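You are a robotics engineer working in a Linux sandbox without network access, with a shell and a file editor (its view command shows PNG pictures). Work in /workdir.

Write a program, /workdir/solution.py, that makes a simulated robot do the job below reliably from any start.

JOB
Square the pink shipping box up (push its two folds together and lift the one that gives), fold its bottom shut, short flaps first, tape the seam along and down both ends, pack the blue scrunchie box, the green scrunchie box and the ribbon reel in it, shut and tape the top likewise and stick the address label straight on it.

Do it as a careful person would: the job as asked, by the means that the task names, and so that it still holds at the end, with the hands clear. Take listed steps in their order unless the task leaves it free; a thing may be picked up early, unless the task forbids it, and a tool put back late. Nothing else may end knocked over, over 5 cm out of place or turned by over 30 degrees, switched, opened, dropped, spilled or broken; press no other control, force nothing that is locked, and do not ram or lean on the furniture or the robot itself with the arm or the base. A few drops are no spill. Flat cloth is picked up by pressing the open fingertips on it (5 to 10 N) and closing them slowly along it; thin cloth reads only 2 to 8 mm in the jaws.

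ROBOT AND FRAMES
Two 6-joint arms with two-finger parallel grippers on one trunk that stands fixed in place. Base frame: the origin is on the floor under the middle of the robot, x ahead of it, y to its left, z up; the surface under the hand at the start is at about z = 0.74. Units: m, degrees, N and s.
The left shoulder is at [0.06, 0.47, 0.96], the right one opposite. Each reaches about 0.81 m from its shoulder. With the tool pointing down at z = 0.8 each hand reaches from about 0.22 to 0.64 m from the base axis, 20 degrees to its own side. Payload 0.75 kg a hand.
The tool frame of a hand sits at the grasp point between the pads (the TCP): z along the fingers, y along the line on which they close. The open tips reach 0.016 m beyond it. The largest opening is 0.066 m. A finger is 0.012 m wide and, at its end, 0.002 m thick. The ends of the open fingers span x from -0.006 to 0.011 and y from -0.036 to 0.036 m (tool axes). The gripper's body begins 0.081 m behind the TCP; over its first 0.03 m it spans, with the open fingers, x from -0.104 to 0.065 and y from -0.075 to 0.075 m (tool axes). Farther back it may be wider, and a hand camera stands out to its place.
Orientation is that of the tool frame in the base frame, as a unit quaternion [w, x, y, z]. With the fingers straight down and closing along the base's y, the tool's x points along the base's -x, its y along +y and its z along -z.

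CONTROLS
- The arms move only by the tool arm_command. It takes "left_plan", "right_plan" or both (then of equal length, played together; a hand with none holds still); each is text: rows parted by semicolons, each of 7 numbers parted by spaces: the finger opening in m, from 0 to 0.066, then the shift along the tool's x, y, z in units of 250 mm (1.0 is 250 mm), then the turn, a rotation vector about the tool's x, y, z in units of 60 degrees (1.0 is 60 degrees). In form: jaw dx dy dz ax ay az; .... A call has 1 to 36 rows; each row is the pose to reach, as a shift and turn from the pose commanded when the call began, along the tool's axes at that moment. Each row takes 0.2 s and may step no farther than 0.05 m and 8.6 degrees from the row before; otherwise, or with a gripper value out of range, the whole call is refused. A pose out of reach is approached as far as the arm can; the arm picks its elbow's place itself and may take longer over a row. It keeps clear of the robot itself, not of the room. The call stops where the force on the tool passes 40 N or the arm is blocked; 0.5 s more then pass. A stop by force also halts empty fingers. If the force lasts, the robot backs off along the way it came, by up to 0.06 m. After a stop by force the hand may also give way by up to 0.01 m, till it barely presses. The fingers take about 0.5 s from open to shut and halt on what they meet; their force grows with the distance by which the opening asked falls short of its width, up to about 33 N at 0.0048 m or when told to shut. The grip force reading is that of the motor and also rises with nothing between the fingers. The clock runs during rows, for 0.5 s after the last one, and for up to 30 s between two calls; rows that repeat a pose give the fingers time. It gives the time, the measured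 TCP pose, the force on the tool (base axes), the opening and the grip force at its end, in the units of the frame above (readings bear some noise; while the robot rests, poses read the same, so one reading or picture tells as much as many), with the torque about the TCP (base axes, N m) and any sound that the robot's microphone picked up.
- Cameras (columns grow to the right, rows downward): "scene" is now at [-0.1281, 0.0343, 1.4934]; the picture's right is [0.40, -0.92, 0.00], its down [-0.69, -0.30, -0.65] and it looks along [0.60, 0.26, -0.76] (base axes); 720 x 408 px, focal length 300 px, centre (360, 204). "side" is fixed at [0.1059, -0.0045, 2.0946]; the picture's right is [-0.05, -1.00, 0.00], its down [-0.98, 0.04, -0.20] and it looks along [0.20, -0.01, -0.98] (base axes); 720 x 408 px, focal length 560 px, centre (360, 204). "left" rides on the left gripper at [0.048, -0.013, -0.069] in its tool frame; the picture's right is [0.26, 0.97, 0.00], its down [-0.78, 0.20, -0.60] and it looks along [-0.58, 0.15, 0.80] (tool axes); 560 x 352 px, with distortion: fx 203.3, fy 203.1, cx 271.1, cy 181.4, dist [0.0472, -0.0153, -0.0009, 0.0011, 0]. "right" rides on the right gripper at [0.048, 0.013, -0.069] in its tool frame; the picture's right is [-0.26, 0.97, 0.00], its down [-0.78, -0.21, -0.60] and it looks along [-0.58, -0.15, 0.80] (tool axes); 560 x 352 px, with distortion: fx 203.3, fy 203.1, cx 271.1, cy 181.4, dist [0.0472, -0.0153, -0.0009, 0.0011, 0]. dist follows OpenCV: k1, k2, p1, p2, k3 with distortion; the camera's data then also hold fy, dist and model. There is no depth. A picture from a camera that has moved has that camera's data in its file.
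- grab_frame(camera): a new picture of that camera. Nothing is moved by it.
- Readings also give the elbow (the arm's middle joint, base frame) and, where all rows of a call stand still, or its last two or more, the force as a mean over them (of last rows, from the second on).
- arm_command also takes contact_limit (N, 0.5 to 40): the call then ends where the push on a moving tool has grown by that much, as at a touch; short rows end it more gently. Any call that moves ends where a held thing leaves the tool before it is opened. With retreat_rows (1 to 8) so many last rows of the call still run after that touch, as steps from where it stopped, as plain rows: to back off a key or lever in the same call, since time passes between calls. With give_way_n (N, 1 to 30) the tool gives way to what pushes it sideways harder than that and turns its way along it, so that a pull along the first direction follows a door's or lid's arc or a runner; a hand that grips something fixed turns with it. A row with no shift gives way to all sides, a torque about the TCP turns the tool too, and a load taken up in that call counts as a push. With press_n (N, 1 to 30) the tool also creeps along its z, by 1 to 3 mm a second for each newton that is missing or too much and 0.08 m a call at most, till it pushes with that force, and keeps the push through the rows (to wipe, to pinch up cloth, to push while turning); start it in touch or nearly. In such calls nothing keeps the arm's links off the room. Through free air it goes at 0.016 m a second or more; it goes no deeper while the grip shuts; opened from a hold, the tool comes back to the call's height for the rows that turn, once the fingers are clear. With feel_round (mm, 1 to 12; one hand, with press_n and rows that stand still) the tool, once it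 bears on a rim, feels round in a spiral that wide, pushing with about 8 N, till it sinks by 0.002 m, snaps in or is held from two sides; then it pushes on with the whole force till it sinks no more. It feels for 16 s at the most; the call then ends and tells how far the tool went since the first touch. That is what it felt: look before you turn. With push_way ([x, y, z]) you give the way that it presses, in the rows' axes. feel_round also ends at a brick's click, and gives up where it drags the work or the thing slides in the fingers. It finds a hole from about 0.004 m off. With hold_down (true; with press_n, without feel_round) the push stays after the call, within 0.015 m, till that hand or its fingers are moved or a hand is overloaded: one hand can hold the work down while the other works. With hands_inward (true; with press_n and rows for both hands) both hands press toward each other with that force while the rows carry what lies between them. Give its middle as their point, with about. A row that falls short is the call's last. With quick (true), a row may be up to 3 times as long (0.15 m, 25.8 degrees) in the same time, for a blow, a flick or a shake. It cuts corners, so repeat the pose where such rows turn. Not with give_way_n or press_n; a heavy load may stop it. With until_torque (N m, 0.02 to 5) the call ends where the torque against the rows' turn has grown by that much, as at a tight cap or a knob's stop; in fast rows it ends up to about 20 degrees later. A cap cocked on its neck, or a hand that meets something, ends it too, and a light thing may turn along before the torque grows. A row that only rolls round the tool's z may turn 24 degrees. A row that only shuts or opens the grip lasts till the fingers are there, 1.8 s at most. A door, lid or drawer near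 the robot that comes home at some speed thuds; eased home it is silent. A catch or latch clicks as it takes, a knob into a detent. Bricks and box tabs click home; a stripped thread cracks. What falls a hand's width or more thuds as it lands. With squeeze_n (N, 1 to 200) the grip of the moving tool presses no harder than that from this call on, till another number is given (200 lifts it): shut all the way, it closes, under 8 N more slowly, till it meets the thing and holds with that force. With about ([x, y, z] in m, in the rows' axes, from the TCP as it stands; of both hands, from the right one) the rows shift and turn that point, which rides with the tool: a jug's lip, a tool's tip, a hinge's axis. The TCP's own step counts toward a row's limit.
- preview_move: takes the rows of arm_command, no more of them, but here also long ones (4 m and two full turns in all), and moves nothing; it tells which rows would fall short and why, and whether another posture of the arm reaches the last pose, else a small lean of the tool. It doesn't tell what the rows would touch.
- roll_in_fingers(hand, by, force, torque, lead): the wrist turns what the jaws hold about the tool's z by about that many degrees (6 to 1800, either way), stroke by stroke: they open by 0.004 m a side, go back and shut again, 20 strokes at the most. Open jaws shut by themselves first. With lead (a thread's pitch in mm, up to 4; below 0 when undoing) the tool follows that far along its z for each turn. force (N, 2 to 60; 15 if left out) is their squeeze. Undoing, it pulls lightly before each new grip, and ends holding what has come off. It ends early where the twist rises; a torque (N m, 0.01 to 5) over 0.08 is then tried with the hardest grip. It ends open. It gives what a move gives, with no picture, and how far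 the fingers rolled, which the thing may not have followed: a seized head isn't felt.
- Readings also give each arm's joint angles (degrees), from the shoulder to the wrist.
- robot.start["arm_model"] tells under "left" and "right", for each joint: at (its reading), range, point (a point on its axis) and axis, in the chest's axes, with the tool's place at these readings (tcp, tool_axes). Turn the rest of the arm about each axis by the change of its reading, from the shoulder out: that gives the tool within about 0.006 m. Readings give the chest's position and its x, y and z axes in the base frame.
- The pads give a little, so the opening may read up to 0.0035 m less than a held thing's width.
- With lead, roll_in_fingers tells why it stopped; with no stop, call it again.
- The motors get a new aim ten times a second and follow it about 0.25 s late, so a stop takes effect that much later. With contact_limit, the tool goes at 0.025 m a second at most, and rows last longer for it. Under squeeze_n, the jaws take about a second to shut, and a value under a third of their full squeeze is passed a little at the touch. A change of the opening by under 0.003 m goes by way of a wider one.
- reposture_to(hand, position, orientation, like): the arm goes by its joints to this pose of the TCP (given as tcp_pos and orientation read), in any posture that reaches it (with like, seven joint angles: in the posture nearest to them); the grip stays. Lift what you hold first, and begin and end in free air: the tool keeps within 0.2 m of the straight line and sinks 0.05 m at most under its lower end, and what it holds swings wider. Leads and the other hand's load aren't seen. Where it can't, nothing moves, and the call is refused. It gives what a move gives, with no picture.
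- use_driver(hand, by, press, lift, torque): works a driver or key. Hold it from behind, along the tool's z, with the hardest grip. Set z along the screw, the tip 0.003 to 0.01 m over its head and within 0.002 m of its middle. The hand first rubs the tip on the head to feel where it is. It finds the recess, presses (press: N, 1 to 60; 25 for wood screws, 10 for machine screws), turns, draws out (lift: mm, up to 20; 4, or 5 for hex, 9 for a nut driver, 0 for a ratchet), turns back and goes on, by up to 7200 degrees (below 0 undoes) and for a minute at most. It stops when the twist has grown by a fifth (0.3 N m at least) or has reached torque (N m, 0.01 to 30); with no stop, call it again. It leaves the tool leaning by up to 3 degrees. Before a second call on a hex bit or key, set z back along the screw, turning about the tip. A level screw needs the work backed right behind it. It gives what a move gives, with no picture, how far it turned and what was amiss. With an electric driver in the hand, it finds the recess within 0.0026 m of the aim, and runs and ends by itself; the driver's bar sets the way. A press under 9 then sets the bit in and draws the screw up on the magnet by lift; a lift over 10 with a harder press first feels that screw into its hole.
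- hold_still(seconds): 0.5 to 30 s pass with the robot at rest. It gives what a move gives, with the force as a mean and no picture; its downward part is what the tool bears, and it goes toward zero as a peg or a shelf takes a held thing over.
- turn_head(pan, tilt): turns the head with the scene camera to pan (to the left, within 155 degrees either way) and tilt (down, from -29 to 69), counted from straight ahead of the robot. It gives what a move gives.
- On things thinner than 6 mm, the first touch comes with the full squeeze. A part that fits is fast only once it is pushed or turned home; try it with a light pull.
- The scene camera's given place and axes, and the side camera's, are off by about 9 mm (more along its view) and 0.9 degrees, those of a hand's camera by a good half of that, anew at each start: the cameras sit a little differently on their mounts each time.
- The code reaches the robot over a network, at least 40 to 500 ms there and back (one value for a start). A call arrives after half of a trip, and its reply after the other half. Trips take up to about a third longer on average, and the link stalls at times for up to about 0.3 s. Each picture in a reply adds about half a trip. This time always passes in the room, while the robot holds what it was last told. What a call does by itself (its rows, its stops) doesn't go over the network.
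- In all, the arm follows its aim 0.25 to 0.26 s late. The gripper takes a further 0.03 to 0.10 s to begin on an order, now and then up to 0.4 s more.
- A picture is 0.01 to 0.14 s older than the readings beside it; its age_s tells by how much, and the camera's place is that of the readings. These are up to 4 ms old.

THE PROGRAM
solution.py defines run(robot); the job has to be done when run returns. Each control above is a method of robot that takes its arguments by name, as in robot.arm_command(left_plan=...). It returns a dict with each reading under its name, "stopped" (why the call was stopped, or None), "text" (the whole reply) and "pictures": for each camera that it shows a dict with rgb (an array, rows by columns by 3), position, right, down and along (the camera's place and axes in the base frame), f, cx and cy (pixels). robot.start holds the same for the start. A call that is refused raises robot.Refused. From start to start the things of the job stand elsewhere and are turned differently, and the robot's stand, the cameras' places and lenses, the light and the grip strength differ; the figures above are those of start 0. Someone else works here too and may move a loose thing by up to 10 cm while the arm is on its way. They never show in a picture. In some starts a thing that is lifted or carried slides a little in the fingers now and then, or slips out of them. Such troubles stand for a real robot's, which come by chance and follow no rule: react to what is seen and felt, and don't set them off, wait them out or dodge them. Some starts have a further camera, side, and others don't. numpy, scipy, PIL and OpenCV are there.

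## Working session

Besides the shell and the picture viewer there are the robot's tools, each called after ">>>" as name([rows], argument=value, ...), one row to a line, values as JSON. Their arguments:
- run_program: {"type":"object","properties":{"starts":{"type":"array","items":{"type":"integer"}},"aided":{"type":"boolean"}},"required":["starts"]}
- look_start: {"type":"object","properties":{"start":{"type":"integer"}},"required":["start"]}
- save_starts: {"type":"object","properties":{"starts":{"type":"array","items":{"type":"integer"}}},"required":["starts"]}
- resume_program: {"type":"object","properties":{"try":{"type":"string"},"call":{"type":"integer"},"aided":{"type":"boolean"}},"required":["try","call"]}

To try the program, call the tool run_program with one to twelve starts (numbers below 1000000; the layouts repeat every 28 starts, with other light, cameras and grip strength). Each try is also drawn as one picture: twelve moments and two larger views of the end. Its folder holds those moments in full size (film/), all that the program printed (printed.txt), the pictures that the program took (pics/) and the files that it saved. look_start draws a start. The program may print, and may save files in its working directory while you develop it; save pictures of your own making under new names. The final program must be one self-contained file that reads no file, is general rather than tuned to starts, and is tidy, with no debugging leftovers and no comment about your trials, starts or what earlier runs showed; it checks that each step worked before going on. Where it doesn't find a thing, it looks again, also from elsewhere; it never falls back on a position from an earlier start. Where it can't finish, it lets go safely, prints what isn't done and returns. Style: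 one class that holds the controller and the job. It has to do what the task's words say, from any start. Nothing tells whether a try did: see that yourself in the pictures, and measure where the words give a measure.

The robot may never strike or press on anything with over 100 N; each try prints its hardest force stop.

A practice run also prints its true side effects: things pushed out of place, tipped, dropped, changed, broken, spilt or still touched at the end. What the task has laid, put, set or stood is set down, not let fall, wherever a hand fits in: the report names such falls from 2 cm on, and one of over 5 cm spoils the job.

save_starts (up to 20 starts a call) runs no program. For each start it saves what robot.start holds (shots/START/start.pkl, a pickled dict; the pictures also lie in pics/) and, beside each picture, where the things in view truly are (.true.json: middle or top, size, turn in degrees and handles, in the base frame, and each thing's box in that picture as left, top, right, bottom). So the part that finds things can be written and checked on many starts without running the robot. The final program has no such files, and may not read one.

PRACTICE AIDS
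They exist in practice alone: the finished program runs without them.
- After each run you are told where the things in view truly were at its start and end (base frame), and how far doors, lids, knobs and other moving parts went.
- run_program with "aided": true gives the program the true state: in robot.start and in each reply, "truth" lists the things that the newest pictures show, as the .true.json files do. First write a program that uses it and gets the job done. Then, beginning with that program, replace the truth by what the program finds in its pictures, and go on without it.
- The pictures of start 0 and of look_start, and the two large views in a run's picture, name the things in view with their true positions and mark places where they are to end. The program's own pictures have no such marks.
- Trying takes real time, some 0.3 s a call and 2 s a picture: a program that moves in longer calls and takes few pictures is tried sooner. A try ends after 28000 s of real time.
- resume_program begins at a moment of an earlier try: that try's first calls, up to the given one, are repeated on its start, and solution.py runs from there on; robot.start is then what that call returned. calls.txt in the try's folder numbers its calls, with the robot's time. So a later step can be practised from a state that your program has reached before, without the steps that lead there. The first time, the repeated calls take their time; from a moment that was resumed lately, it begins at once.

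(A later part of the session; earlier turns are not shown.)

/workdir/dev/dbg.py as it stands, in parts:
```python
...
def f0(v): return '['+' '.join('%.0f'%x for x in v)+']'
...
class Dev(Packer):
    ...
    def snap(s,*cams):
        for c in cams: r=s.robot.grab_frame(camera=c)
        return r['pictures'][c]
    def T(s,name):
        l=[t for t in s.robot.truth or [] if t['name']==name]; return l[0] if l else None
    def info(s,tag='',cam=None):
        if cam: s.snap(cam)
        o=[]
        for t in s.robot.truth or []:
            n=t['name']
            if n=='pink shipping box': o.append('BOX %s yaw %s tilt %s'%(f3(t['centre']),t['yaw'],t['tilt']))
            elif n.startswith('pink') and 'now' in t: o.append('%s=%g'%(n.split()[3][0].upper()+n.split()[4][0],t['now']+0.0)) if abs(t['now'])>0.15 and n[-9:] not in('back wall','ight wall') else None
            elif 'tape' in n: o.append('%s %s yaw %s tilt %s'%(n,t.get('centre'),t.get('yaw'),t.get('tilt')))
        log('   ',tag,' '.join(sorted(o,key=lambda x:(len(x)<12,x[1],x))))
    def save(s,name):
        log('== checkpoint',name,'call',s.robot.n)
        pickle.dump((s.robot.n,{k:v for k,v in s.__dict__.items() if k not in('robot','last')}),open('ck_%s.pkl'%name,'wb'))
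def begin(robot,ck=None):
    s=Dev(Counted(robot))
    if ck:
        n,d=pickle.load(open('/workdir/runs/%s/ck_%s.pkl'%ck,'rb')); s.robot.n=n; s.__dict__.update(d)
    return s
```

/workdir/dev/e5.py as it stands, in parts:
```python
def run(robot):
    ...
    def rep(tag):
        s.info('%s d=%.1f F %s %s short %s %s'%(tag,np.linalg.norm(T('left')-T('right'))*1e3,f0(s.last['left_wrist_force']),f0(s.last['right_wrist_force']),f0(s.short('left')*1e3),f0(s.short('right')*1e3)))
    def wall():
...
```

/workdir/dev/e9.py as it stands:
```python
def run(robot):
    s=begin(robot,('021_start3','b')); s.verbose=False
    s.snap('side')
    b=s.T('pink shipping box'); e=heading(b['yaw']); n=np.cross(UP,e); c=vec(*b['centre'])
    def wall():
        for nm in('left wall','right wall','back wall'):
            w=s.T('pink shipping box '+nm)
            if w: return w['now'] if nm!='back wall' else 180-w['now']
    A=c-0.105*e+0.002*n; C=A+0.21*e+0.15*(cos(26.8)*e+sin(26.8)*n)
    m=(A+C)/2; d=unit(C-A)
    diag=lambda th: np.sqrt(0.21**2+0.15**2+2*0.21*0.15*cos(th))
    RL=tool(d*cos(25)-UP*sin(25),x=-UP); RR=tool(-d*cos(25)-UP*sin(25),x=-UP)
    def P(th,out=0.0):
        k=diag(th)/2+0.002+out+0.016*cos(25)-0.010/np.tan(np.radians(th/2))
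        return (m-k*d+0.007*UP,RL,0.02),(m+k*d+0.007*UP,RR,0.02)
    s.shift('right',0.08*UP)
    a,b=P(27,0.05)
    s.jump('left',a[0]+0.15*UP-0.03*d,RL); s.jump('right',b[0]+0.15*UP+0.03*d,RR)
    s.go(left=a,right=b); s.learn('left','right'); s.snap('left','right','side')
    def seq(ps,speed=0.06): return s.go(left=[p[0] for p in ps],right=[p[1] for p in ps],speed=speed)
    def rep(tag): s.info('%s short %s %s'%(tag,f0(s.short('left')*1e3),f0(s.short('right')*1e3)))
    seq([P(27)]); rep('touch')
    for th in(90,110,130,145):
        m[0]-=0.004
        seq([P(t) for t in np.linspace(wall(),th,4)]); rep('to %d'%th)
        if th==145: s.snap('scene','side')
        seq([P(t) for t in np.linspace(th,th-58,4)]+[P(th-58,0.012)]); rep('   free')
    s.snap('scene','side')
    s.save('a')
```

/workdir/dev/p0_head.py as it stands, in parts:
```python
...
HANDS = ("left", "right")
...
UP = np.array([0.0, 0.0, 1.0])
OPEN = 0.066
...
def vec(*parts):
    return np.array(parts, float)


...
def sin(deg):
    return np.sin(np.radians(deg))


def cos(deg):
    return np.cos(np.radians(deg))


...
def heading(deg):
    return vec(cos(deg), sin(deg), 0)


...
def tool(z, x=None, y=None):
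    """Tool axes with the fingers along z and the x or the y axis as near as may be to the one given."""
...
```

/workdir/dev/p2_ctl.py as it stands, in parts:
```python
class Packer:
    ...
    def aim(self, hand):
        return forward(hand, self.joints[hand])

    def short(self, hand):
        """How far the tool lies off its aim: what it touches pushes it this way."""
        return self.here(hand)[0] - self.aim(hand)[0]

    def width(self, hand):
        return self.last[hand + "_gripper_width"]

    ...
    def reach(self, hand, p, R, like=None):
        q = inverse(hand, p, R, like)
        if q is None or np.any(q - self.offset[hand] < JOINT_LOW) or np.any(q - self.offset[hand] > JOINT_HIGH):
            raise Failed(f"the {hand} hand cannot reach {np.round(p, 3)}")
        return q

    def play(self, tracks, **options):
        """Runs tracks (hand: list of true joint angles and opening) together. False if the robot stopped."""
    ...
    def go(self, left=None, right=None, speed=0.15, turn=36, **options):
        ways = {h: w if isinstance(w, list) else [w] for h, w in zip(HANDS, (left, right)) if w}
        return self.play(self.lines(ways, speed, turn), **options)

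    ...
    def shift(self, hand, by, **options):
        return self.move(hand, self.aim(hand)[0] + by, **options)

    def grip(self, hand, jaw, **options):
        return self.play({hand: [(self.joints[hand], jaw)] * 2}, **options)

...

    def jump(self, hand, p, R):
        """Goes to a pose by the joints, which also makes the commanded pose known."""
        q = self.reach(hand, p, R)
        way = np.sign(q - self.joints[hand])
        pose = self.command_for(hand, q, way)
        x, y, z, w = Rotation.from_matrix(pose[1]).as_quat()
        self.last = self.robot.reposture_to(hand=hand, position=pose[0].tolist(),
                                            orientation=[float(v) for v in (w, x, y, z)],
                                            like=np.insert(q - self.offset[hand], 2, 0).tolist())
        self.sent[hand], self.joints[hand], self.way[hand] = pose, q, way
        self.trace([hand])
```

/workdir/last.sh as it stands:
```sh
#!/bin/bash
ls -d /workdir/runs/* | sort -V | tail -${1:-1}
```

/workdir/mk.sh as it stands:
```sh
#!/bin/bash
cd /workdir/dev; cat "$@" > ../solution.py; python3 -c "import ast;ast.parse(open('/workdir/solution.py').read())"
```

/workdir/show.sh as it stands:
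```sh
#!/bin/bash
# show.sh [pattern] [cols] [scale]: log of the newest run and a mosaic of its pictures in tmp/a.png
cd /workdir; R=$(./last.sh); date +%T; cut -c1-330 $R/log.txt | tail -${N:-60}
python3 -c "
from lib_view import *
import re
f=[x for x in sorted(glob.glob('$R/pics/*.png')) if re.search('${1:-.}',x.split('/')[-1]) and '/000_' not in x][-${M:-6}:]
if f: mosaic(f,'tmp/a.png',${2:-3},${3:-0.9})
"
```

View /workdir/tmp/a.png

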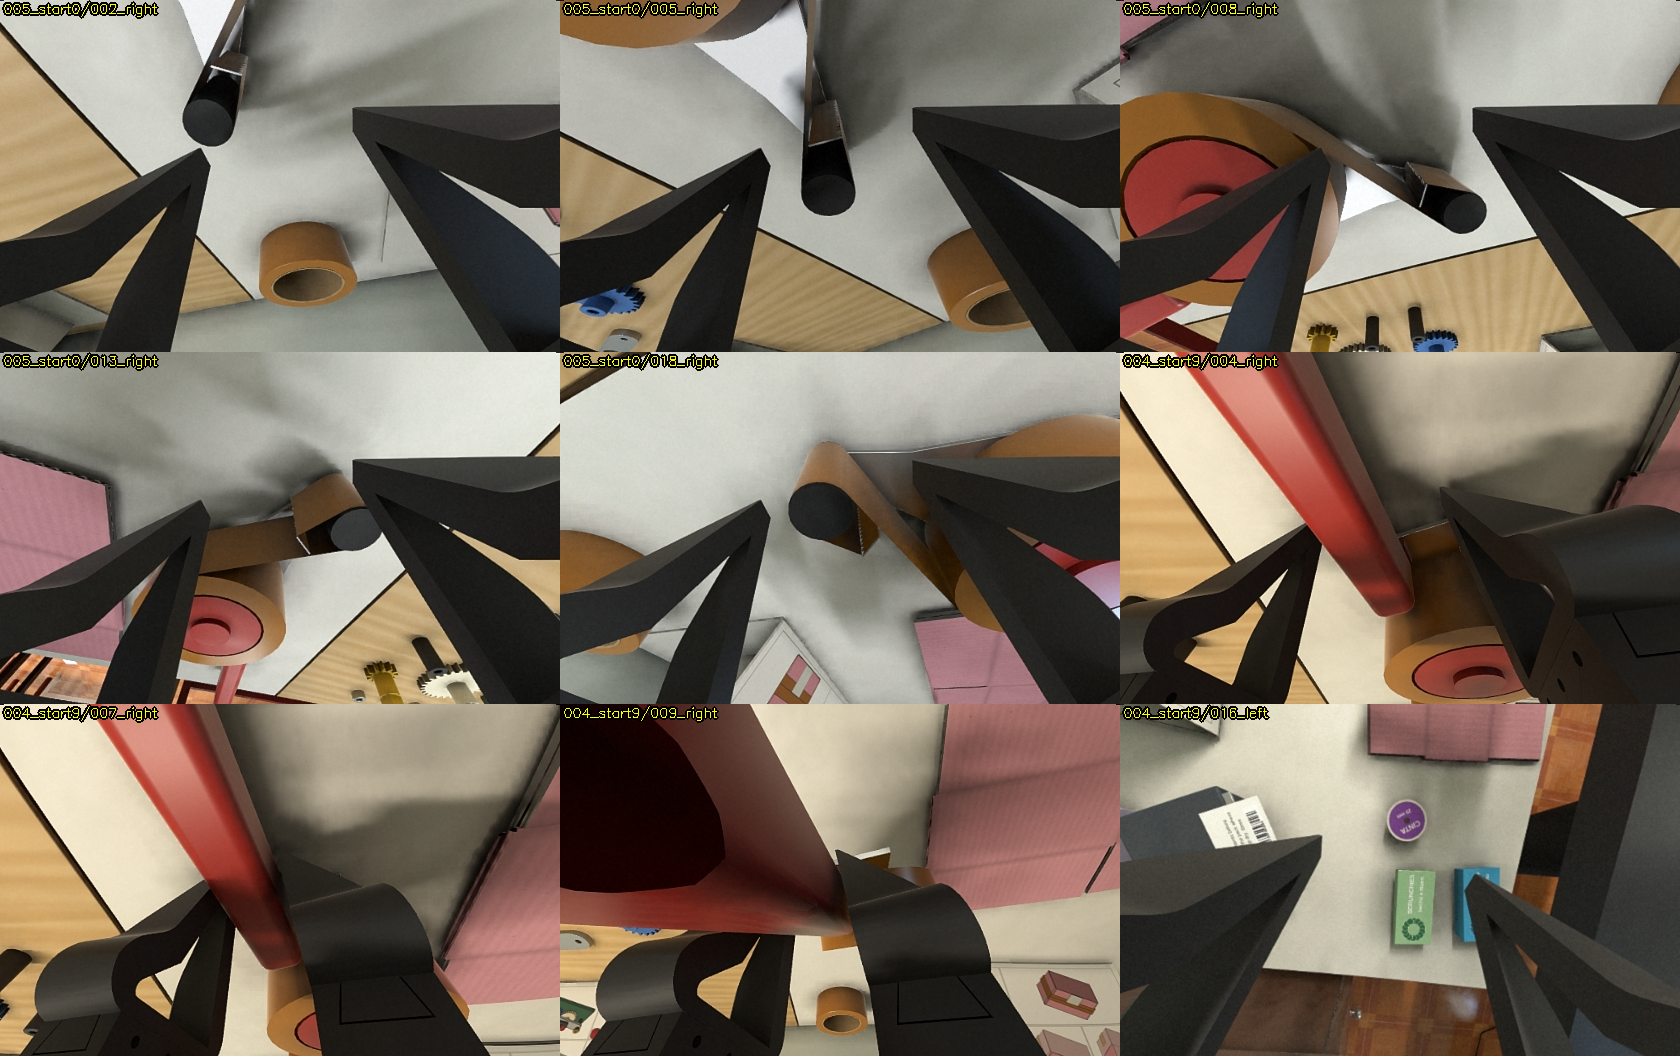

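```bash
cd /workdir/dev && python3 - <<'E'
s=open('p2_ctl.py').read()
s=s.replace('''    def jump(self, hand, p, R):
        """Goes to a pose by the joints, which also makes the commanded pose known."""
        q = self.reach(hand, p, R)''','''    def jump(self, hand, p, R, like=None):
        """Goes to a pose by the joints, which also makes the commanded pose known."""
        q = self.reach(hand, p, R, like)''')
open('p2_ctl.py','w').write(s)
E
cat > e10.py <<'E'
def run(robot):
    s=begin(robot,('021_start3','b')); s.verbose=False
    s.snap('side')
    b=s.T('pink shipping box'); e=heading(b['yaw']); n=np.cross(UP,e); c=vec(*b['centre'])
    def wall():
        for nm in('left wall','right wall','back wall'):
            w=s.T('pink shipping box '+nm)
            if w: return w['now'] if nm!='back wall' else 180-w['now']
    t=lambda th: cos(th)*e+sin(th)*n
    m=c+0.075*t(26.8); m[2]=0.962
    def P(th,jaw=None,dz=0):
        R=tool(-UP,x=-t(th))
        return (m-0.105*e+dz*UP,R,jaw),(m+0.105*e+dz*UP,R,jaw)
    def seq(ps,speed=0.08,**k): return s.go(left=[p[0] for p in ps],right=[p[1] for p in ps],speed=speed,**k)
    def rep(tag): s.info('%s short %s %s w %.1f %.1f'%(tag,f0(s.short('left')*1e3),f0(s.short('right')*1e3),s.width('left')*1e3,s.width('right')*1e3))
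    s.shift('right',0.08*UP)
    a,b=P(27,0.03,0.055)
    s.jump('left',*a[:2]); s.jump('right',*b[:2]); seq([P(27,0.03,0.05)]); s.snap('left','right')
    seq([P(27,0.03)]); seq([P(27,0.0)]); seq([P(27,0.0)]); s.snap('side'); rep('gripped')
    s.save('a')
    now=27
    for th in(90,110,130,145):
        seq([P(x) for x in np.linspace(now,th,4)[1:]],turn=30); rep('to %d'%th)
        if th==145: s.snap('scene','side')
        now=th-50
        seq([P(x) for x in np.linspace(th,now,3)[1:]],turn=30); rep('   back')
        s.play({h:[(s.joints[h],0.04)]*3 for h in HANDS}); rep('   free')
        if th<145: s.play({h:[(s.joints[h],0.0)]*3 for h in HANDS})
    seq([P(now,None,0.06)]); s.snap('scene','side'); rep('up')
    s.save('b')
E
../mk.sh p0_head.py p2_ctl.py dbg.py e10.py
```

```text
(no output)
```

>>> resume_program(try="021_start3", call=54, aided=true)

```text
start 3: the program crashed; ended at 78 s after 2 calls; force stops 0; side effects: none; picture: runs/023_start3/film.png
truly, at the start (base frame, m): pink shipping box middle [0.402, 0.024, 0.742], turned -85.0 degrees; scrunchie box middle [0.341, 0.204, 0.757], turned -80.0 degrees; pink shipping box inside top [0.36, 0.02, 0.818], turned -85.0 degrees; scrunchie box middle [0.426, 0.267, 0.757], turned -85.0 degrees; ribbon reel middle [0.524, 0.184, 0.753], turned -153.0 degrees; address label middle [0.596, 0.204, 0.816], turned -77.0 degrees; pink shipping box left bottom flap middle [0.317, 0.047, 0.748], turned to 0.0 degrees (shut 90.0, open 0.0); pink shipping box front bottom flap middle [0.316, 0.017, 0.742], turned to 0.0 degrees (shut 90.0, open 0.0); pink shipping box back bottom flap middle [0.328, -0.133, 0.751], turned to 0.0 degrees (shut 90.0, open 0.0); pink shipping box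 left wall middle [0.399, 0.054, 0.748], turned to 2.0 degrees (shut 90.0, open 0.0); pink shipping box back wall middle [0.414, -0.126, 0.751], turned to 178.0 degrees (shut 90.0, open 0.0); pink shipping box left top flap middle [0.481, 0.06, 0.748], turned to 0.0 degrees (shut 90.0, open 0.0); pink shipping box front top flap middle [0.488, 0.031, 0.742], turned to 0.0 degrees (shut 90.0, open 0.0); pink shipping box back top flap middle [0.5, -0.119, 0.751], turned to 0.0 degrees (shut 90.0, open 0.0); label feeder middle [0.647, 0.216, 0.777], turned -77.0 degrees; yellow rag middle [0.543, 0.608, 0.863], its own corners [[0.454, 0.68, 0.863], [0.472, 0.523, 0.863], [0.628, 0.538, 0.866], [0.611, 0.694, 0.863]], 100% lying open
truly, at the end (base frame, m): pink shipping box middle [0.38, 0.003, 0.864], turned -88.0 degrees; scrunchie box middle [0.338, 0.217, 0.757], turned -80.0 degrees; pink shipping box inside top [0.457, 0.005, 0.906], turned -88.0 degrees; scrunchie box middle [0.426, 0.267, 0.757], turned -85.0 degrees; ribbon reel middle [0.524, 0.184, 0.753], turned -153.0 degrees; address label middle [0.596, 0.204, 0.816], turned -77.0 degrees; pink shipping box back bottom flap middle [0.456, -0.129, 0.95], turned to -0.7 degrees (shut 90.0, open 0.0); pink shipping box right bottom flap middle [0.419, -0.169, 0.946], turned to -1.4 degrees (shut 90.0, open 0.0); pink shipping box back wall middle [0.456, -0.129, 0.864], turned to 153.2 degrees (shut 90.0, open 0.0); pink shipping box front bottom flap middle [0.38, 0.003, 0.95], turned to 0.4 degrees (shut 90.0, open 0.0); pink shipping box right wall middle [0.42, -0.169, 0.864], turned to 26.8 degrees (shut 90.0, open 0.0); pink shipping box left bottom flap middle [0.416, 0.043, 0.946], turned to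 -0.0 degrees (shut 90.0, open 0.0); pink shipping box left wall middle [0.416, 0.043, 0.864], turned to 26.8 degrees (shut 90.0, open 0.0); pink shipping box right top flap middle [0.419, -0.169, 0.782], turned to -1.4 degrees (shut 90.0, open 0.0); pink shipping box back top flap middle [0.455, -0.129, 0.778], turned to 1.1 degrees (shut 90.0, open 0.0); pink shipping box left top flap middle [0.416, 0.043, 0.782], turned to -0.7 degrees (shut 90.0, open 0.0)
truly, parts that move: pink shipping box left bottom flap turns from 90 (shut) to 0 (open) degrees: 0 at the start, 0 to 0 on the way, -0 at the end; pink shipping box front bottom flap turns from 90 (shut) to 0 (open) degrees: 0 at the start, 0 to 0.4 on the way, 0.4 at the end; pink shipping box back bottom flap turns from 90 (shut) to 0 (open) degrees: 0 at the start, -0.7 to 0 on the way, -0.7 at the end; pink shipping box left wall turns from 90 (shut) to 0 (open) degrees: 2 at the start, 2 to 26.8 on the way, 26.8 at the end; pink shipping box back wall turns from 90 (shut) to 0 (open) degrees: 178 at the start, 153.2 to 178 on the way, 153.2 at the end; pink shipping box left top flap turns from 90 (shut) to 0 (open) degrees: 0 at the start, -0.7 to 0 on the way, -0.7 at the end; pink shipping box front top flap turns from 90 (shut) to 0 (open) degrees: 0 at the start, 0 to 1.4 on the way, 1.4 at the end; pink shipping box back top flap turns from 90 (shut) to 0 (open) degrees: 0 at the start, 0 to 1.1 on the way, 1.1 at the end
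Traceback (most recent call last):
  File "solution.py", line 363, in run
    s.jump('left',*a[:2]); s.jump('right',*b[:2]); seq([P(27,0.03,0.05)]); s.snap('left','right')
    ~~~~~~^^^^^^^^^^^^^^^
  File "solution.py", line 284, in jump
    q = self.reach(hand, p, R, like)
  File "solution.py", line 196, in reach
    raise Failed(f"the {hand} hand cannot reach {np.round(p, 3)}")
<run_path>.Failed: the left hand cannot reach [0.412 0.042 1.017]
```

```bash
cd /workdir && ./show.sh . 3 0.8
```

```text
12:08:34cut: /workdir/runs/023_start3/log.txt: No such file or directory
```

```bash
cd /workdir/dev && python3 - <<'E'
s=open('e10.py').read()
s=s.replace("return (m-0.105*e+dz*UP,R,jaw),","return (m-0.105*e+dz*UP,tool(-UP*cos(20)+t(th)*sin(20),x=-t(th)),jaw),")
s=s.replace("    now=27\n","    now=27; m[:2]=0.40,-0.035\n")
open('e10.py','w').write(s)
E
../mk.sh p0_head.py p2_ctl.py dbg.py e10.py
```

```text
(no output)
```

>>> resume_program(try="021_start3", call=54, aided=true)

```text
start 3: the program ran to its end; ended at 128 s after 31 calls; force stops 0; side effects: none; picture: runs/024_start3/film.png
truly, at the start (base frame, m): pink shipping box middle [0.402, 0.024, 0.742], turned -85.0 degrees; scrunchie box middle [0.341, 0.204, 0.757], turned -80.0 degrees; pink shipping box inside top [0.36, 0.02, 0.818], turned -85.0 degrees; scrunchie box middle [0.426, 0.267, 0.757], turned -85.0 degrees; ribbon reel middle [0.524, 0.184, 0.753], turned -153.0 degrees; address label middle [0.596, 0.204, 0.816], turned -77.0 degrees; pink shipping box left bottom flap middle [0.317, 0.047, 0.748], turned to 0.0 degrees (shut 90.0, open 0.0); pink shipping box front bottom flap middle [0.316, 0.017, 0.742], turned to 0.0 degrees (shut 90.0, open 0.0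); pink shipping box back bottom flap middle [0.328, -0.133, 0.751], turned to 0.0 degrees (shut 90.0, open 0.0); pink shipping box left wall middle [0.399, 0.054, 0.748], turned to 2.0 degrees (shut 90.0, open 0.0); pink shipping box back wall middle [0.414, -0.126, 0.751], turned to 178.0 degrees (shut 90.0, open 0.0); pink shipping box left top flap middle [0.481, 0.06, 0.748], turned to 0.0 degrees (shut 90.0, open 0.0); pink shipping box front top flap middle [0.488, 0.031, 0.742], turned to 0.0 degrees (shut 90.0, open 0.0); pink shipping box back top flap middle [0.5, -0.119, 0.751], turned to 0.0 degrees (shut 90.0, open 0.0); label feeder middle [0.647, 0.216, 0.777], turned -77.0 degrees; yellow rag middle [0.543, 0.608, 0.863], its own corners [[0.454, 0.68, 0.863], [0.472, 0.523, 0.863], [0.628, 0.538, 0.866], [0.611, 0.694, 0.863]], 100% lying open
truly, at the end (base frame, m): pink shipping box middle [0.324, -0.046, 0.864], turned -84.0 degrees; scrunchie box middle [0.338, 0.217, 0.757], turned -80.0 degrees; pink shipping box inside top [0.4, -0.038, 0.906], turned -84.0 degrees; scrunchie box middle [0.426, 0.267, 0.757], turned -85.0 degrees; ribbon reel middle [0.524, 0.184, 0.753], turned -153.0 degrees; address label middle [0.596, 0.204, 0.816], turned -77.0 degrees; pink shipping box right bottom flap middle [0.411, -0.142, 0.946], turned to 1.4 degrees (shut 90.0, open 0.0); pink shipping box left bottom flap middle [0.389, 0.069, 0.946], turned to 0.9 degrees (shut 90.0, open 0.0); pink shipping box front bottom flap middle [0.323, -0.046, 0.95], turned to -0.4 degrees (shut 90.0, open 0.0); pink shipping box back bottom flap middle [0.477, -0.027, 0.95], turned to -0.6 degrees (shut 90.0, open 0.0); pink shipping box right wall middle [0.411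, -0.143, 0.864], turned to 90.8 degrees (shut 90.0, open 0.0); pink shipping box left wall middle [0.389, 0.07, 0.864], turned to 90.8 degrees (shut 90.0, open 0.0); pink shipping box back wall middle [0.476, -0.027, 0.864], turned to 89.2 degrees (shut 90.0, open 0.0); pink shipping box right top flap middle [0.411, -0.144, 0.782], turned to -1.3 degrees (shut 90.0, open 0.0); pink shipping box left top flap middle [0.388, 0.07, 0.782], turned to -0.7 degrees (shut 90.0, open 0.0); pink shipping box front top flap middle [0.325, -0.046, 0.778], turned to 1.5 degrees (shut 90.0, open 0.0)
truly, parts that move: pink shipping box left bottom flap turns from 90 (shut) to 0 (open) degrees: 0 at the start, -0.3 to 2.8 on the way, 0.9 at the end; pink shipping box front bottom flap turns from 90 (shut) to 0 (open) degrees: 0 at the start, -0.4 to 0.4 on the way, -0.4 at the end; pink shipping box back bottom flap turns from 90 (shut) to 0 (open) degrees: 0 at the start, -0.7 to 0 on the way, -0.6 at the end; pink shipping box left wall turns from 90 (shut) to 0 (open) degrees: 2 at the start, 2 to 135 on the way, 90.8 at the end; pink shipping box back wall turns from 90 (shut) to 0 (open) degrees: 178 at the start, 45 to 178 on the way, 89.2 at the end; pink shipping box left top flap turns from 90 (shut) to 0 (open) degrees: 0 at the start, -0.7 to 0 on the way, -0.7 at the end; pink shipping box front top flap turns from 90 (shut) to 0 (open) degrees: 0 at the start, 0 to 1.6 on the way, 1.5 at the end; pink shipping box back top flap turns from 90 (shut) to 0 (open) degrees: 0 at the start, -0.4 to 1.1 on the way, 0.5 at the end
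```

```bash
cd /workdir && ./show.sh . 3 0.8
```

```text
12:10:58
    gripped short [0 -1 1] [-0 -0 0] w 2.3 2.3 BOX [0.375 0.005 0.864] yaw -86.0 tilt 90 Bb=-0.7 Fb=-0.3 Lb=-0.2 Rb=-0.2 Bt=0.6 Ft=0.7 Lt=-0.7 Rt=-1.4 Lw=24.8
== checkpoint a call 65
    to 90 short [2 2 1] [2 -3 0] w 2.3 2.3 BOX [0.321 -0.035 0.864] yaw -85.0 tilt 90 Bb=-0.7 Fb=-0.3 Lb=0.7 Rb=1.1 Bt=0.6 Lt=-0.7 Rt=-1.4 Lw=85.3
       back short [0 -0 2] [0 -0 0] w 2.3 2.3 BOX [0.346 0.024 0.865] yaw -86.0 tilt 90 Bb=-0.7 Fb=-0.3 Rb=1.1 Bt=0.6 Lt=-0.7 Rt=-1.4 Lw=37.5
       free short [0 -0 3] [0 0 0] w 40.3 40.3 BOX [0.346 0.025 0.864] yaw -85.0 tilt 90 Bb=-0.7 Fb=-0.4 Rb=1.1 Bt=0.6 Lt=-0.7 Rt=-1.4 Lw=37.4
    to 110 short [3 3 3] [5 -3 1] w 2.3 2.3 BOX [0.327 -0.062 0.864] yaw -85.0 tilt 90 Bb=-0.7 Fb=-0.4 Lb=1.1 Rb=1.7 Bt=0.9 Lt=-0.7 Rt=-1.3 Lw=105
       back short [2 2 3] [2 -0 0] w 2.3 2.3 BOX [0.329 0.002 0.864] yaw -85.0 tilt 90 Bb=-0.7 Fb=-0.4 Lb=0.7 Rb=1.2 Lt=-0.7 Rt=-1.3 Lw=57.6
       free short [2 1 3] [1 0 0] w 40.3 40.4 BOX [0.329 0.003 0.864] yaw -85.0 tilt 90 Bb=-0.7 Fb=-0.4 Lb=0.7 Rb=1.1 Lt=-0.7 Rt=-1.3 Lw=57.4
    to 130 short [2 4 4] [6 -5 -0] w 2.3 2.3 BOX [0.341 -0.087 0.864] yaw -85.0 tilt 90 Bb=-0.7 Fb=-0.4 Lb=1.5 Rb=2.3 Lt=-0.7 Rt=-1.3 Lw=124.3
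       back short [3 3 5] [3 -1 0] w 2.3 2.3 BOX [0.322 -0.024 0.865] yaw -85.0 tilt 90 Bb=-0.7 Fb=-0.4 Lb=0.7 Rb=1.6 Bt=-0.3 Lt=-0.7 Rt=-1.3 Lw=77.5
       free short [3 2 3] [1 1 0] w 40.3 40.4 BOX [0.322 -0.023 0.864] yaw -85.0 tilt 90 Bb=-0.6 Fb=-0.4 Lb=0.7 Rb=1.3 Bt=-0.4 Lt=-0.7 Rt=-1.3 Lw=77
    to 145 short [2 4 4] [8 -7 0] w 3.0 2.6 BOX [0.354 -0.097 0.864] yaw -84.0 tilt 90 Bb=-0.6 Fb=-0.4 Lb=2.5 Rb=2.6 Ft=0.7 Lt=-0.7 Rt=-1.3 Lw=135
       back short [2 3 3] [4 -3 -0] w 2.3 2.3 BOX [0.324 -0.046 0.864] yaw -84.0 tilt 90 Bb=-0.6 Fb=-0.4 Lb=1 Rb=1.9 Ft=1.6 Lt=-0.7 Rt=-1.3 Lw=91.2
       free short [1 1 3] [1 -0 0] w 40.3 40.4 BOX [0.324 -0.046 0.864] yaw -84.0 tilt 90 Bb=-0.6 Fb=-0.4 Lb=0.9 Rb=1.4 Ft=1.5 Lt=-0.7 Rt=-1.3 Lw=90.8
    up short [1 2 3] [-0 -1 1] w 40.3 40.4 BOX [0.324 -0.046 0.864] yaw -84.0 tilt 90 Bb=-0.6 Fb=-0.4 Lb=0.9 Rb=1.4 Ft=1.5 Lt=-0.7 Rt=-1.3 Lw=90.8
== checkpoint b call 85
```

```bash
cd /workdir/dev
cat > e11.py <<'E'
def run(robot):
    s=begin(robot,('024_start3','b')); s.verbose=False
    s.snap('side')
    b=s.T('pink shipping box'); e=heading(b['yaw']); n=np.cross(UP,e); c=vec(*b['centre'])+0.075*n; c[2]=0.9085
    tip=vec(0.0035,0,0.016)
    def P(ph,r=0.045,off=0.0,dz=0):
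        o=[]
        for d in(e,-e):
            R=tool(d*sin(25)-UP*cos(25),x=-n)
            p=c-0.102*d+r*(cos(ph)*UP+sin(ph)*d)+(0.005+off)*(sin(ph)*UP-cos(ph)*d)+dz*UP
            o.append((p-R@tip,R,0.0))
        return o
    def seq(ps,speed=0.1,**k): return s.go(left=[p[0] for p in ps],right=[p[1] for p in ps],speed=speed,**k)
    def rep(tag): s.info('%s short %s %s F %s %s'%(tag,f0(s.short('left')*1e3),f0(s.short('right')*1e3),f0(s.last['left_wrist_force']),f0(s.last['right_wrist_force'])))
    seq([P(0,0.1,0.015),P(0,0.045,0.012)]); rep('ready')
    now=0
    for ph in(45,90,110,130,145):
        seq([P(x) for x in np.linspace(now,ph,4)]); rep('to %d'%ph)
        if ph==145: s.snap('scene','side')
        now=max(ph-85,0)
        seq([P(x) for x in np.linspace(ph,now,4)[1:]]); rep('   back')
    s.robot.hold_still(seconds=20); rep('later')
    seq([P(now,0.1,0.02)]); s.snap('scene','side'); rep('up')
    s.save('a')
E
../mk.sh p0_head.py p2_ctl.py dbg.py e11.py
```

```text
(no output)
```

>>> resume_program(try="024_start3", call=85, aided=true)

```text
start 3: the program ran to its end; ended at 175 s after 18 calls; force stops 0; side effects: none; picture: runs/025_start3/film.png
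truly, at the start (base frame, m): pink shipping box middle [0.402, 0.024, 0.742], turned -85.0 degrees; scrunchie box middle [0.341, 0.204, 0.757], turned -80.0 degrees; pink shipping box inside top [0.36, 0.02, 0.818], turned -85.0 degrees; scrunchie box middle [0.426, 0.267, 0.757], turned -85.0 degrees; ribbon reel middle [0.524, 0.184, 0.753], turned -153.0 degrees; address label middle [0.596, 0.204, 0.816], turned -77.0 degrees; pink shipping box left bottom flap middle [0.317, 0.047, 0.748], turned to 0.0 degrees (shut 90.0, open 0.0); pink shipping box front bottom flap middle [0.316, 0.017, 0.742], turned to 0.0 degrees (shut 90.0, open 0.0); pink shipping box back bottom flap middle [0.328, -0.133, 0.751], turned to 0.0 degrees (shut 90.0, open 0.0); pink shipping box left wall middle [0.399, 0.054, 0.748], turned to 2.0 degrees (shut 90.0, open 0.0); pink shipping box back wall middle [0.414, -0.126, 0.751], turned to 178.0 degrees (shut 90.0, open 0.0); pink shipping box left top flap middle [0.481, 0.06, 0.748], turned to 0.0 degrees (shut 90.0, open 0.0); pink shipping box front top flap middle [0.488, 0.031, 0.742], turned to 0.0 degrees (shut 90.0, open 0.0); pink shipping box back top flap middle [0.5, -0.119, 0.751], turned to 0.0 degrees (shut 90.0, open 0.0); label feeder middle [0.647, 0.216, 0.777], turned -77.0 degrees; yellow rag middle [0.543, 0.608, 0.863], its own corners [[0.454, 0.68, 0.863], [0.472, 0.523, 0.863], [0.628, 0.538, 0.866], [0.611, 0.694, 0.863]], 100% lying open
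truly, at the end (base frame, m): pink shipping box middle [0.325, -0.044, 0.864], turned -83.0 degrees; scrunchie box middle [0.338, 0.217, 0.757], turned -80.0 degrees; pink shipping box inside top [0.401, -0.034, 0.906], turned -83.0 degrees; scrunchie box middle [0.426, 0.267, 0.757], turned -85.0 degrees; ribbon reel middle [0.524, 0.184, 0.753], turned -153.0 degrees; address label middle [0.596, 0.204, 0.816], turned -77.0 degrees; pink shipping box left bottom flap middle [0.392, 0.034, 0.923], turned to 67.2 degrees (shut 90.0, open 0.0); pink shipping box right bottom flap middle [0.411, -0.107, 0.921], turned to 71.0 degrees (shut 90.0, open 0.0); pink shipping box back bottom flap middle [0.478, -0.03, 0.95], turned to -0.6 degrees (shut 90.0, open 0.0); pink shipping box front bottom flap middle [0.325, -0.044, 0.95], turned to -0.4 degrees (shut 90.0, open 0.0); pink shipping box left wall middle [0.389, 0.069, 0.864], turned to 87.9 degrees (shut 90.0, open 0.0); pink shipping box right wall middle [0.415, -0.143, 0.864], turned to 87.9 degrees (shut 90.0, open 0.0); pink shipping box back wall middle [0.478, -0.03, 0.864], turned to 92.1 degrees (shut 90.0, open 0.0); pink shipping box left top flap middle [0.389, 0.07, 0.782], turned to -0.7 degrees (shut 90.0, open 0.0); pink shipping box right top flap middle [0.414, -0.144, 0.782], turned to -1.3 degrees (shut 90.0, open 0.0); pink shipping box back top flap middle [0.478, -0.03, 0.778], turned to 0.4 degrees (shut 90.0, open 0.0)
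truly, parts that move: pink shipping box left bottom flap turns from 90 (shut) to 0 (open) degrees: 0 at the start, -0.3 to 124.8 on the way, 67.2 at the end; pink shipping box front bottom flap turns from 90 (shut) to 0 (open) degrees: 0 at the start, -0.4 to 0.4 on the way, -0.4 at the end; pink shipping box back bottom flap turns from 90 (shut) to 0 (open) degrees: 0 at the start, -0.7 to 0 on the way, -0.6 at the end; pink shipping box left wall turns from 90 (shut) to 0 (open) degrees: 2 at the start, 2 to 135 on the way, 87.9 at the end; pink shipping box back wall turns from 90 (shut) to 0 (open) degrees: 178 at the start, 45 to 178 on the way, 92.1 at the end; pink shipping box left top flap turns from 90 (shut) to 0 (open) degrees: 0 at the start, -0.7 to 0 on the way, -0.7 at the end; pink shipping box front top flap turns from 90 (shut) to 0 (open) degrees: 0 at the start, 0 to 1.9 on the way, 1.5 at the end; pink shipping box back top flap turns from 90 (shut) to 0 (open) degrees: 0 at the start, -0.4 to 1.8 on the way, 0.4 at the end
```

```bash
cd /workdir && ./show.sh . 3 0.8
```

```text
12:14:34
    ready short [0 1 2] [-0 -0 1] F [1 -1 4] [1 2 5] BOX [0.324 -0.046 0.864] yaw -84.0 tilt 90 Bb=-0.6 Fb=-0.4 Lb=0.9 Rb=1.4 Lt=-0.7 Rt=-1.3 Lw=90.8
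    to 45 short [5 8 0] [5 -10 1] F [-8 15 1] [-9 -14 -1] BOX [0.327 -0.045 0.864] yaw -83.0 tilt 90 Bb=-0.6 Fb=-0.4 Lb=42.2 Rb=39.1 Bt=1.1 Lt=-0.7 Rt=-1.3 Lw=89
       back short [1 -1 3] [-1 1 1] F [10 -11 2] [11 7 -1] BOX [0.324 -0.045 0.864] yaw -83.0 tilt 90 Bb=-0.6 Fb=-0.4 Lb=18.5 Rb=16.8 Bt=0.6 Lt=-0.7 Rt=-1.3 Lw=88.5
    to 90 short [4 6 4] [3 -3 5] F [-6 12 4] [2 -1 8] BOX [0.326 -0.043 0.864] yaw -83.0 tilt 90 Bb=-0.6 Fb=-0.4 Lb=85 Rb=83.2 Bt=1.7 Lt=-0.7 Rt=-1.3 Lw=88.4
       back short [1 -2 3] [-1 1 0] F [9 -10 0] [11 8 -0] BOX [0.324 -0.044 0.864] yaw -83.0 tilt 90 Bb=-0.6 Fb=-0.4 Lb=42.1 Rb=41.2 Lt=-0.7 Rt=-1.3 Lw=88.5
    to 110 short [4 1 8] [3 -2 5] F [3 0 7] [2 -0 7] BOX [0.327 -0.044 0.864] yaw -83.0 tilt 90 Bb=-0.6 Fb=-0.4 Lb=98.6 Rb=102.3 Bt=1.8 Lt=-0.7 Rt=-1.3 Lw=88.5
       back short [2 -0 3] [-0 1 1] F [9 -10 -1] [11 8 -0] BOX [0.324 -0.044 0.864] yaw -83.0 tilt 90 Bb=-0.6 Fb=-0.4 Lb=49.8 Rb=51.6 Bt=0.5 Lt=-0.7 Rt=-1.3 Lw=88.5
    to 130 short [1 -2 7] [1 3 7] F [2 -4 8] [3 3 6] BOX [0.325 -0.044 0.864] yaw -83.0 tilt 90 Bb=-0.6 Fb=-0.4 Lb=116.1 Rb=117.5 Ft=1.9 Lt=-0.7 Rt=-1.3 Lw=88.1
       back short [1 -1 2] [-2 0 1] F [8 -10 -0] [4 3 -4] BOX [0.325 -0.044 0.864] yaw -83.0 tilt 90 Bb=-0.6 Fb=-0.4 Lb=59.5 Rb=60.2 Ft=1.6 Lt=-0.7 Rt=-1.3 Lw=88
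    to 145 short [2 -4 11] [-1 4 5] F [9 -13 2] [4 5 9] BOX [0.325 -0.044 0.864] yaw -83.0 tilt 90 Bb=-0.6 Fb=-0.4 Lb=124.4 Rb=131.7 Bt=0.3 Lt=-0.7 Rt=-1.3 Lw=88
       back short [2 0 1] [-1 0 1] F [1 -1 -6] [-1 0 -7] BOX [0.325 -0.044 0.864] yaw -83.0 tilt 90 Bb=-0.6 Fb=-0.4 Lb=67.3 Rb=71 Ft=1.5 Lt=-0.7 Rt=-1.3 Lw=87.9
    later short [2 0 1] [-1 0 1] F [1 -1 -6] [-1 0 -7] BOX [0.325 -0.044 0.864] yaw -83.0 tilt 90 Bb=-0.6 Fb=-0.4 Lb=67.2 Rb=71 Bt=0.4 Lt=-0.7 Rt=-1.3 Lw=87.9
    up short [3 5 -1] [2 -3 0] F [-10 17 -3] [-10 -14 -3] BOX [0.325 -0.044 0.864] yaw -83.0 tilt 90 Bb=-0.6 Fb=-0.4 Lb=67.2 Rb=71 Bt=0.4 Lt=-0.7 Rt=-1.3 Lw=87.9
== checkpoint a call 103
```

```bash
cd /workdir/dev
cat > e12.py <<'E'
def run(robot):
    s=begin(robot,('025_start3','a')); s.verbose=False
    s.snap('side')
    b=s.T('pink shipping box'); e=heading(b['yaw']); n=np.cross(UP,e); c=vec(*b['centre'])+0.075*n; c[2]=0.912
    tip=vec(0.0035,0,0.016)
    def P(ph,r=0.058,off=0.0,dz=0):
        o=[]
        for d,f in((e,n),(-e,-n)):
            R=tool(d*sin(40)-UP*cos(40),x=d)
            p=c-0.005*d-0.073*f+r*(cos(ph)*UP+sin(ph)*f)+(0.006+off)*(sin(ph)*UP-cos(ph)*f)+dz*UP
            o.append((p-R@tip,R,0.0))
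        return o
    def seq(ps,speed=0.1,**k): return s.go(left=[p[0] for p in ps],right=[p[1] for p in ps],speed=speed,**k)
    def rep(tag): s.info('%s short %s %s F %s %s'%(tag,f0(s.short('left')*1e3),f0(s.short('right')*1e3),f0(s.last['left_wrist_force']),f0(s.last['right_wrist_force'])))
    a,b=P(0,0.1,0.015)
    s.go(left=(s.aim('left')[0]+0.06*UP-0.03*e,),right=(s.aim('right')[0]+0.06*UP+0.03*e,))
    s.jump('left',a[0]-0.05*e,a[1]); s.jump('right',b[0]+0.05*e,b[1])
    seq([P(0,0.1,0.015),P(0,0.058,0.012)]); rep('ready')
    now=0
    for ph in(45,80,95,110):
        seq([P(x) for x in np.linspace(now,ph,4)]); rep('to %d'%ph); now=ph
    s.snap('scene','left','side')
    seq([P(x) for x in np.linspace(now,20,5)[1:]]); rep('   back')
    s.go(left=(s.aim('left')[0]+0.03*UP-0.08*e,),right=(s.aim('right')[0]+0.03*UP+0.08*e,)); rep('up')
    s.save('a')
    g=vec(0.446,-0.415,0.769); u=heading(11); v=np.cross(UP,u)
    for k in(0.07,-0.07):
        R=tool(-UP*cos(30)-u*sin(30),x=-u) if k<0 else tool(-UP*cos(10)-u*sin(10),x=-u)
        s.jump('right',g+(k-0.05)*u+0.15*UP,R); s.grip('right',OPEN); s.snap('right')
    s.jump('right',g+0.08*UP-0.13*v,tool(-UP*cos(35)+v*sin(35),x=-v)); s.snap('right')
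    s.info('gun')
    R=tool(u*cos(58)-UP*sin(58),x=-u)
    p=g-0.075*u; p[2]=0.766
    s.jump('right',p-0.08*R[:,2],R); s.snap('right')
    s.save('b')
E
../mk.sh p0_head.py p2_ctl.py dbg.py e12.py
```

```text
(no output)
```

>>> resume_program(try="025_start3", call=103, aided=true)

```text
start 3: the program ran to its end; ended at 209 s after 24 calls; force stops 3, the hardest at 41 N; side effects: none; picture: runs/026_start3/film.png
truly, at the start (base frame, m): pink shipping box middle [0.402, 0.024, 0.742], turned -85.0 degrees; scrunchie box middle [0.341, 0.204, 0.757], turned -80.0 degrees; pink shipping box inside top [0.36, 0.02, 0.818], turned -85.0 degrees; scrunchie box middle [0.426, 0.267, 0.757], turned -85.0 degrees; ribbon reel middle [0.524, 0.184, 0.753], turned -153.0 degrees; address label middle [0.596, 0.204, 0.816], turned -77.0 degrees; pink shipping box left bottom flap middle [0.317, 0.047, 0.748], turned to 0.0 degrees (shut 90.0, open 0.0); pink shipping box front bottom flap middle [0.316, 0.017, 0.742], turned to 0.0 degrees (shut 90.0, open 0.0); pink shipping box back bottom flap middle [0.328, -0.133, 0.751], turned to 0.0 degrees (shut 90.0, open 0.0); pink shipping box left wall middle [0.399, 0.054, 0.748], turned to 2.0 degrees (shut 90.0, open 0.0); pink shipping box back wall middle [0.414, -0.126, 0.751], turned to 178.0 degrees (shut 90.0, open 0.0); pink shipping box left top flap middle [0.481, 0.06, 0.748], turned to 0.0 degrees (shut 90.0, open 0.0); pink shipping box front top flap middle [0.488, 0.031, 0.742], turned to 0.0 degrees (shut 90.0, open 0.0); pink shipping box back top flap middle [0.5, -0.119, 0.751], turned to 0.0 degrees (shut 90.0, open 0.0); label feeder middle [0.647, 0.216, 0.777],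 turned -77.0 degrees; yellow rag middle [0.543, 0.608, 0.863], its own corners [[0.454, 0.68, 0.863], [0.472, 0.523, 0.863], [0.628, 0.538, 0.866], [0.611, 0.694, 0.863]], 100% lying open
truly, at the end (base frame, m): pink shipping box middle [0.334, -0.046, 0.864], turned -104.0 degrees; scrunchie box middle [0.338, 0.217, 0.757], turned -80.0 degrees; pink shipping box inside top [0.409, -0.065, 0.906], turned -104.0 degrees; scrunchie box middle [0.426, 0.267, 0.757], turned -85.0 degrees; ribbon reel middle [0.524, 0.184, 0.753], turned -153.0 degrees; address label middle [0.596, 0.204, 0.816], turned -77.0 degrees; pink shipping box front bottom flap middle [0.335, -0.047, 0.95], turned to 1.3 degrees (shut 90.0, open 0.0); pink shipping box left bottom flap middle [0.424, 0.002, 0.923], turned to 67.2 degrees (shut 90.0, open 0.0); red tape gun middle [0.446, -0.415, 0.769], turned 11.0 degrees; pink shipping box left wall middle [0.434, 0.036, 0.864], turned to 87.7 degrees (shut 90.0, open 0.0); pink shipping box right bottom flap middle [0.393, -0.137, 0.921], turned to 70.9 degrees (shut 90.0, open 0.0); pink shipping box back bottom flap middle [0.481, -0.088, 0.95], turned to 1.2 degrees (shut 90.0, open 0.0); pink shipping box front top flap middle [0.334, -0.046, 0.778], turned to -0.2 degrees (shut 90.0, open 0.0); pink shipping box back wall middle [0.482, -0.089, 0.864], turned to 92.3 degrees (shut 90.0, open 0.0); small gear middle [0.367, -0.672, 0.762], turned -90.0 degrees; pink shipping box left top flap middle [0.434, 0.037, 0.782], turned to -0.6 degrees (shut 90.0, open 0.0)
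truly, parts that move: pink shipping box left bottom flap turns from 90 (shut) to 0 (open) degrees: 0 at the start, 0 to 124.8 on the way, 67.2 at the end; pink shipping box front bottom flap turns from 90 (shut) to 0 (open) degrees: 0 at the start, -0.4 to 7.8 on the way, 1.3 at the end; pink shipping box back bottom flap turns from 90 (shut) to 0 (open) degrees: 0 at the start, -0.6 to 6.9 on the way, 1.2 at the end; pink shipping box left wall turns from 90 (shut) to 0 (open) degrees: 2 at the start, 2 to 90.8 on the way, 87.7 at the end; pink shipping box back wall turns from 90 (shut) to 0 (open) degrees: 178 at the start, 89.2 to 178 on the way, 92.3 at the end; pink shipping box left top flap turns from 90 (shut) to 0 (open) degrees: 0 at the start, -0.7 to 0 on the way, -0.6 at the end; pink shipping box front top flap turns from 90 (shut) to 0 (open) degrees: 0 at the start, -3.7 to 1.9 on the way, -0.2 at the end; pink shipping box back top flap turns from 90 (shut) to 0 (open) degrees: 0 at the start, -0.1 to 5.5 on the way, 1.2 at the end
```

```bash
cd /workdir && M=7 ./show.sh . 3 0.9
```

```text
12:18:34
    ready short [2 -0 5] [1 -1 10] F [-0 -2 7] [17 11 5] BOX [0.325 -0.044 0.864] yaw -83.0 tilt 90 Bb=1.3 Fb=1.4 Lb=67.2 Rb=70.9 Bt=0.5 Ft=1.3 Lt=-0.7 Lw=87.9
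    to 45 short [-35 -15 17] [43 -32 23] F [-31 18 10] [38 -1 12] BOX [0.326 -0.051 0.864] yaw -97.0 tilt 90 Bb=6.9 Fb=7.8 Lb=67.4 Rb=71 Ft=1.4 Lt=-0.6 Lw=90.1
    to 80 short [-50 -23 48] [65 -38 53] F [-12 10 21] [24 6 21] BOX [0.329 -0.054 0.864] yaw -99.0 tilt 90 Bb=6.8 Fb=7.7 Lb=67.6 Rb=70.9 Bt=1.2 Lt=-0.6 Lw=90.1
#111 t188 l [0.383 -0.019 0.923] e [-49.1 -26.3 60.6] [-5.5 0.2 -3.6] F [0 -2 2] w0.0 q [55 24 84 37 39 125]
#111 t188 r [0.416 -0.051 0.923] e [74.2 -38.8 68.6] [5.3 -9.3 -8.4] F [-0 -2 1] w0.0 q [32 25 80 41 49 98]
   >> stopped in row 4 (right hand): the force on the tool passed its limit at 40 N (the readings are from after the stop); the commanded pose is now the measured one
    to 95 short [0 1 0] [0 -1 1] F [0 -2 2] [-0 -2 1] BOX [0.335 -0.055 0.864] yaw -99.0 tilt 90 Bb=6.4 Fb=7.5 Lb=67.8 Rb=71 Bt=5.5 Ft=-3.7 Lt=-0.6 Lw=90.1
#112 t190 l [0.381 -0.019 0.908] e [-49.0 -26.0 75.6] [-5.4 0.4 -3.9] F [2 -3 3] w0.0 q [56 24 84 37 39 125]
#112 t190 r [0.418 -0.051 0.908] e [70.9 -39.5 84.0] [5.7 -9.0 -8.9] F [-2 -2 0] w0.0 q [32 24 81 42 48 98]
   >> stopped in row 5 (right hand): the force on the tool passed its limit at 40 N (the readings are from after the stop); the commanded pose is now the measured one
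    to 110 short [0 1 1] [-1 -0 0] F [2 -3 3] [-2 -2 0] BOX [0.334 -0.055 0.864] yaw -99.0 tilt 90 Bb=6.4 Fb=7.5 Lb=67.8 Rb=71 Bt=4.3 Ft=-0.8 Lt=-0.6 Lw=90.1
#116 t193 l [0.339 -0.024 0.979] e [-7.2 -21.8 4.7] [-5.2 0.6 -3.7] F [2 -3 3] w0.0 q [56 24 83 36 40 125]
#116 t193 r [0.460 -0.046 0.979] e [28.5 -45.4 13.0] [5.5 -8.7 -8.9] F [-0 -2 1] w0.0 q [32 24 81 42 49 98]
   >> stopped in row 6 (right hand): the force on the tool passed its limit at 41 N (the readings are from after the stop); the commanded pose is now the measured one
       back short [-1 0 -0] [-0 -1 0] F [2 -3 3] [-0 -2 1] BOX [0.334 -0.055 0.864] yaw -99.0 tilt 90 Bb=6.3 Fb=7.5 Lb=67.5 Rb=71 Bt=3.4 Ft=-0.3 Lt=-0.6 Lw=90.1
    up short [-1 -2 -4] [-2 2 -4] F [6 -9 -0] [12 7 0] BOX [0.334 -0.046 0.864] yaw -104.0 tilt 90 Bb=1.2 Fb=1.3 Lb=67.2 Rb=70.9 Bt=1.2 Ft=-0.2 Lt=-0.6 Lw=87.7
== checkpoint a call 117
    gun BOX [0.334 -0.046 0.864] yaw -104.0 tilt 90 red tape gun [0.446, -0.415, 0.769] yaw 11.0 tilt 0 Bb=1.2 Fb=1.3 Lb=67.2 Rb=70.9 Ft=-0.2 Lw=87.7
== checkpoint b call 127
```

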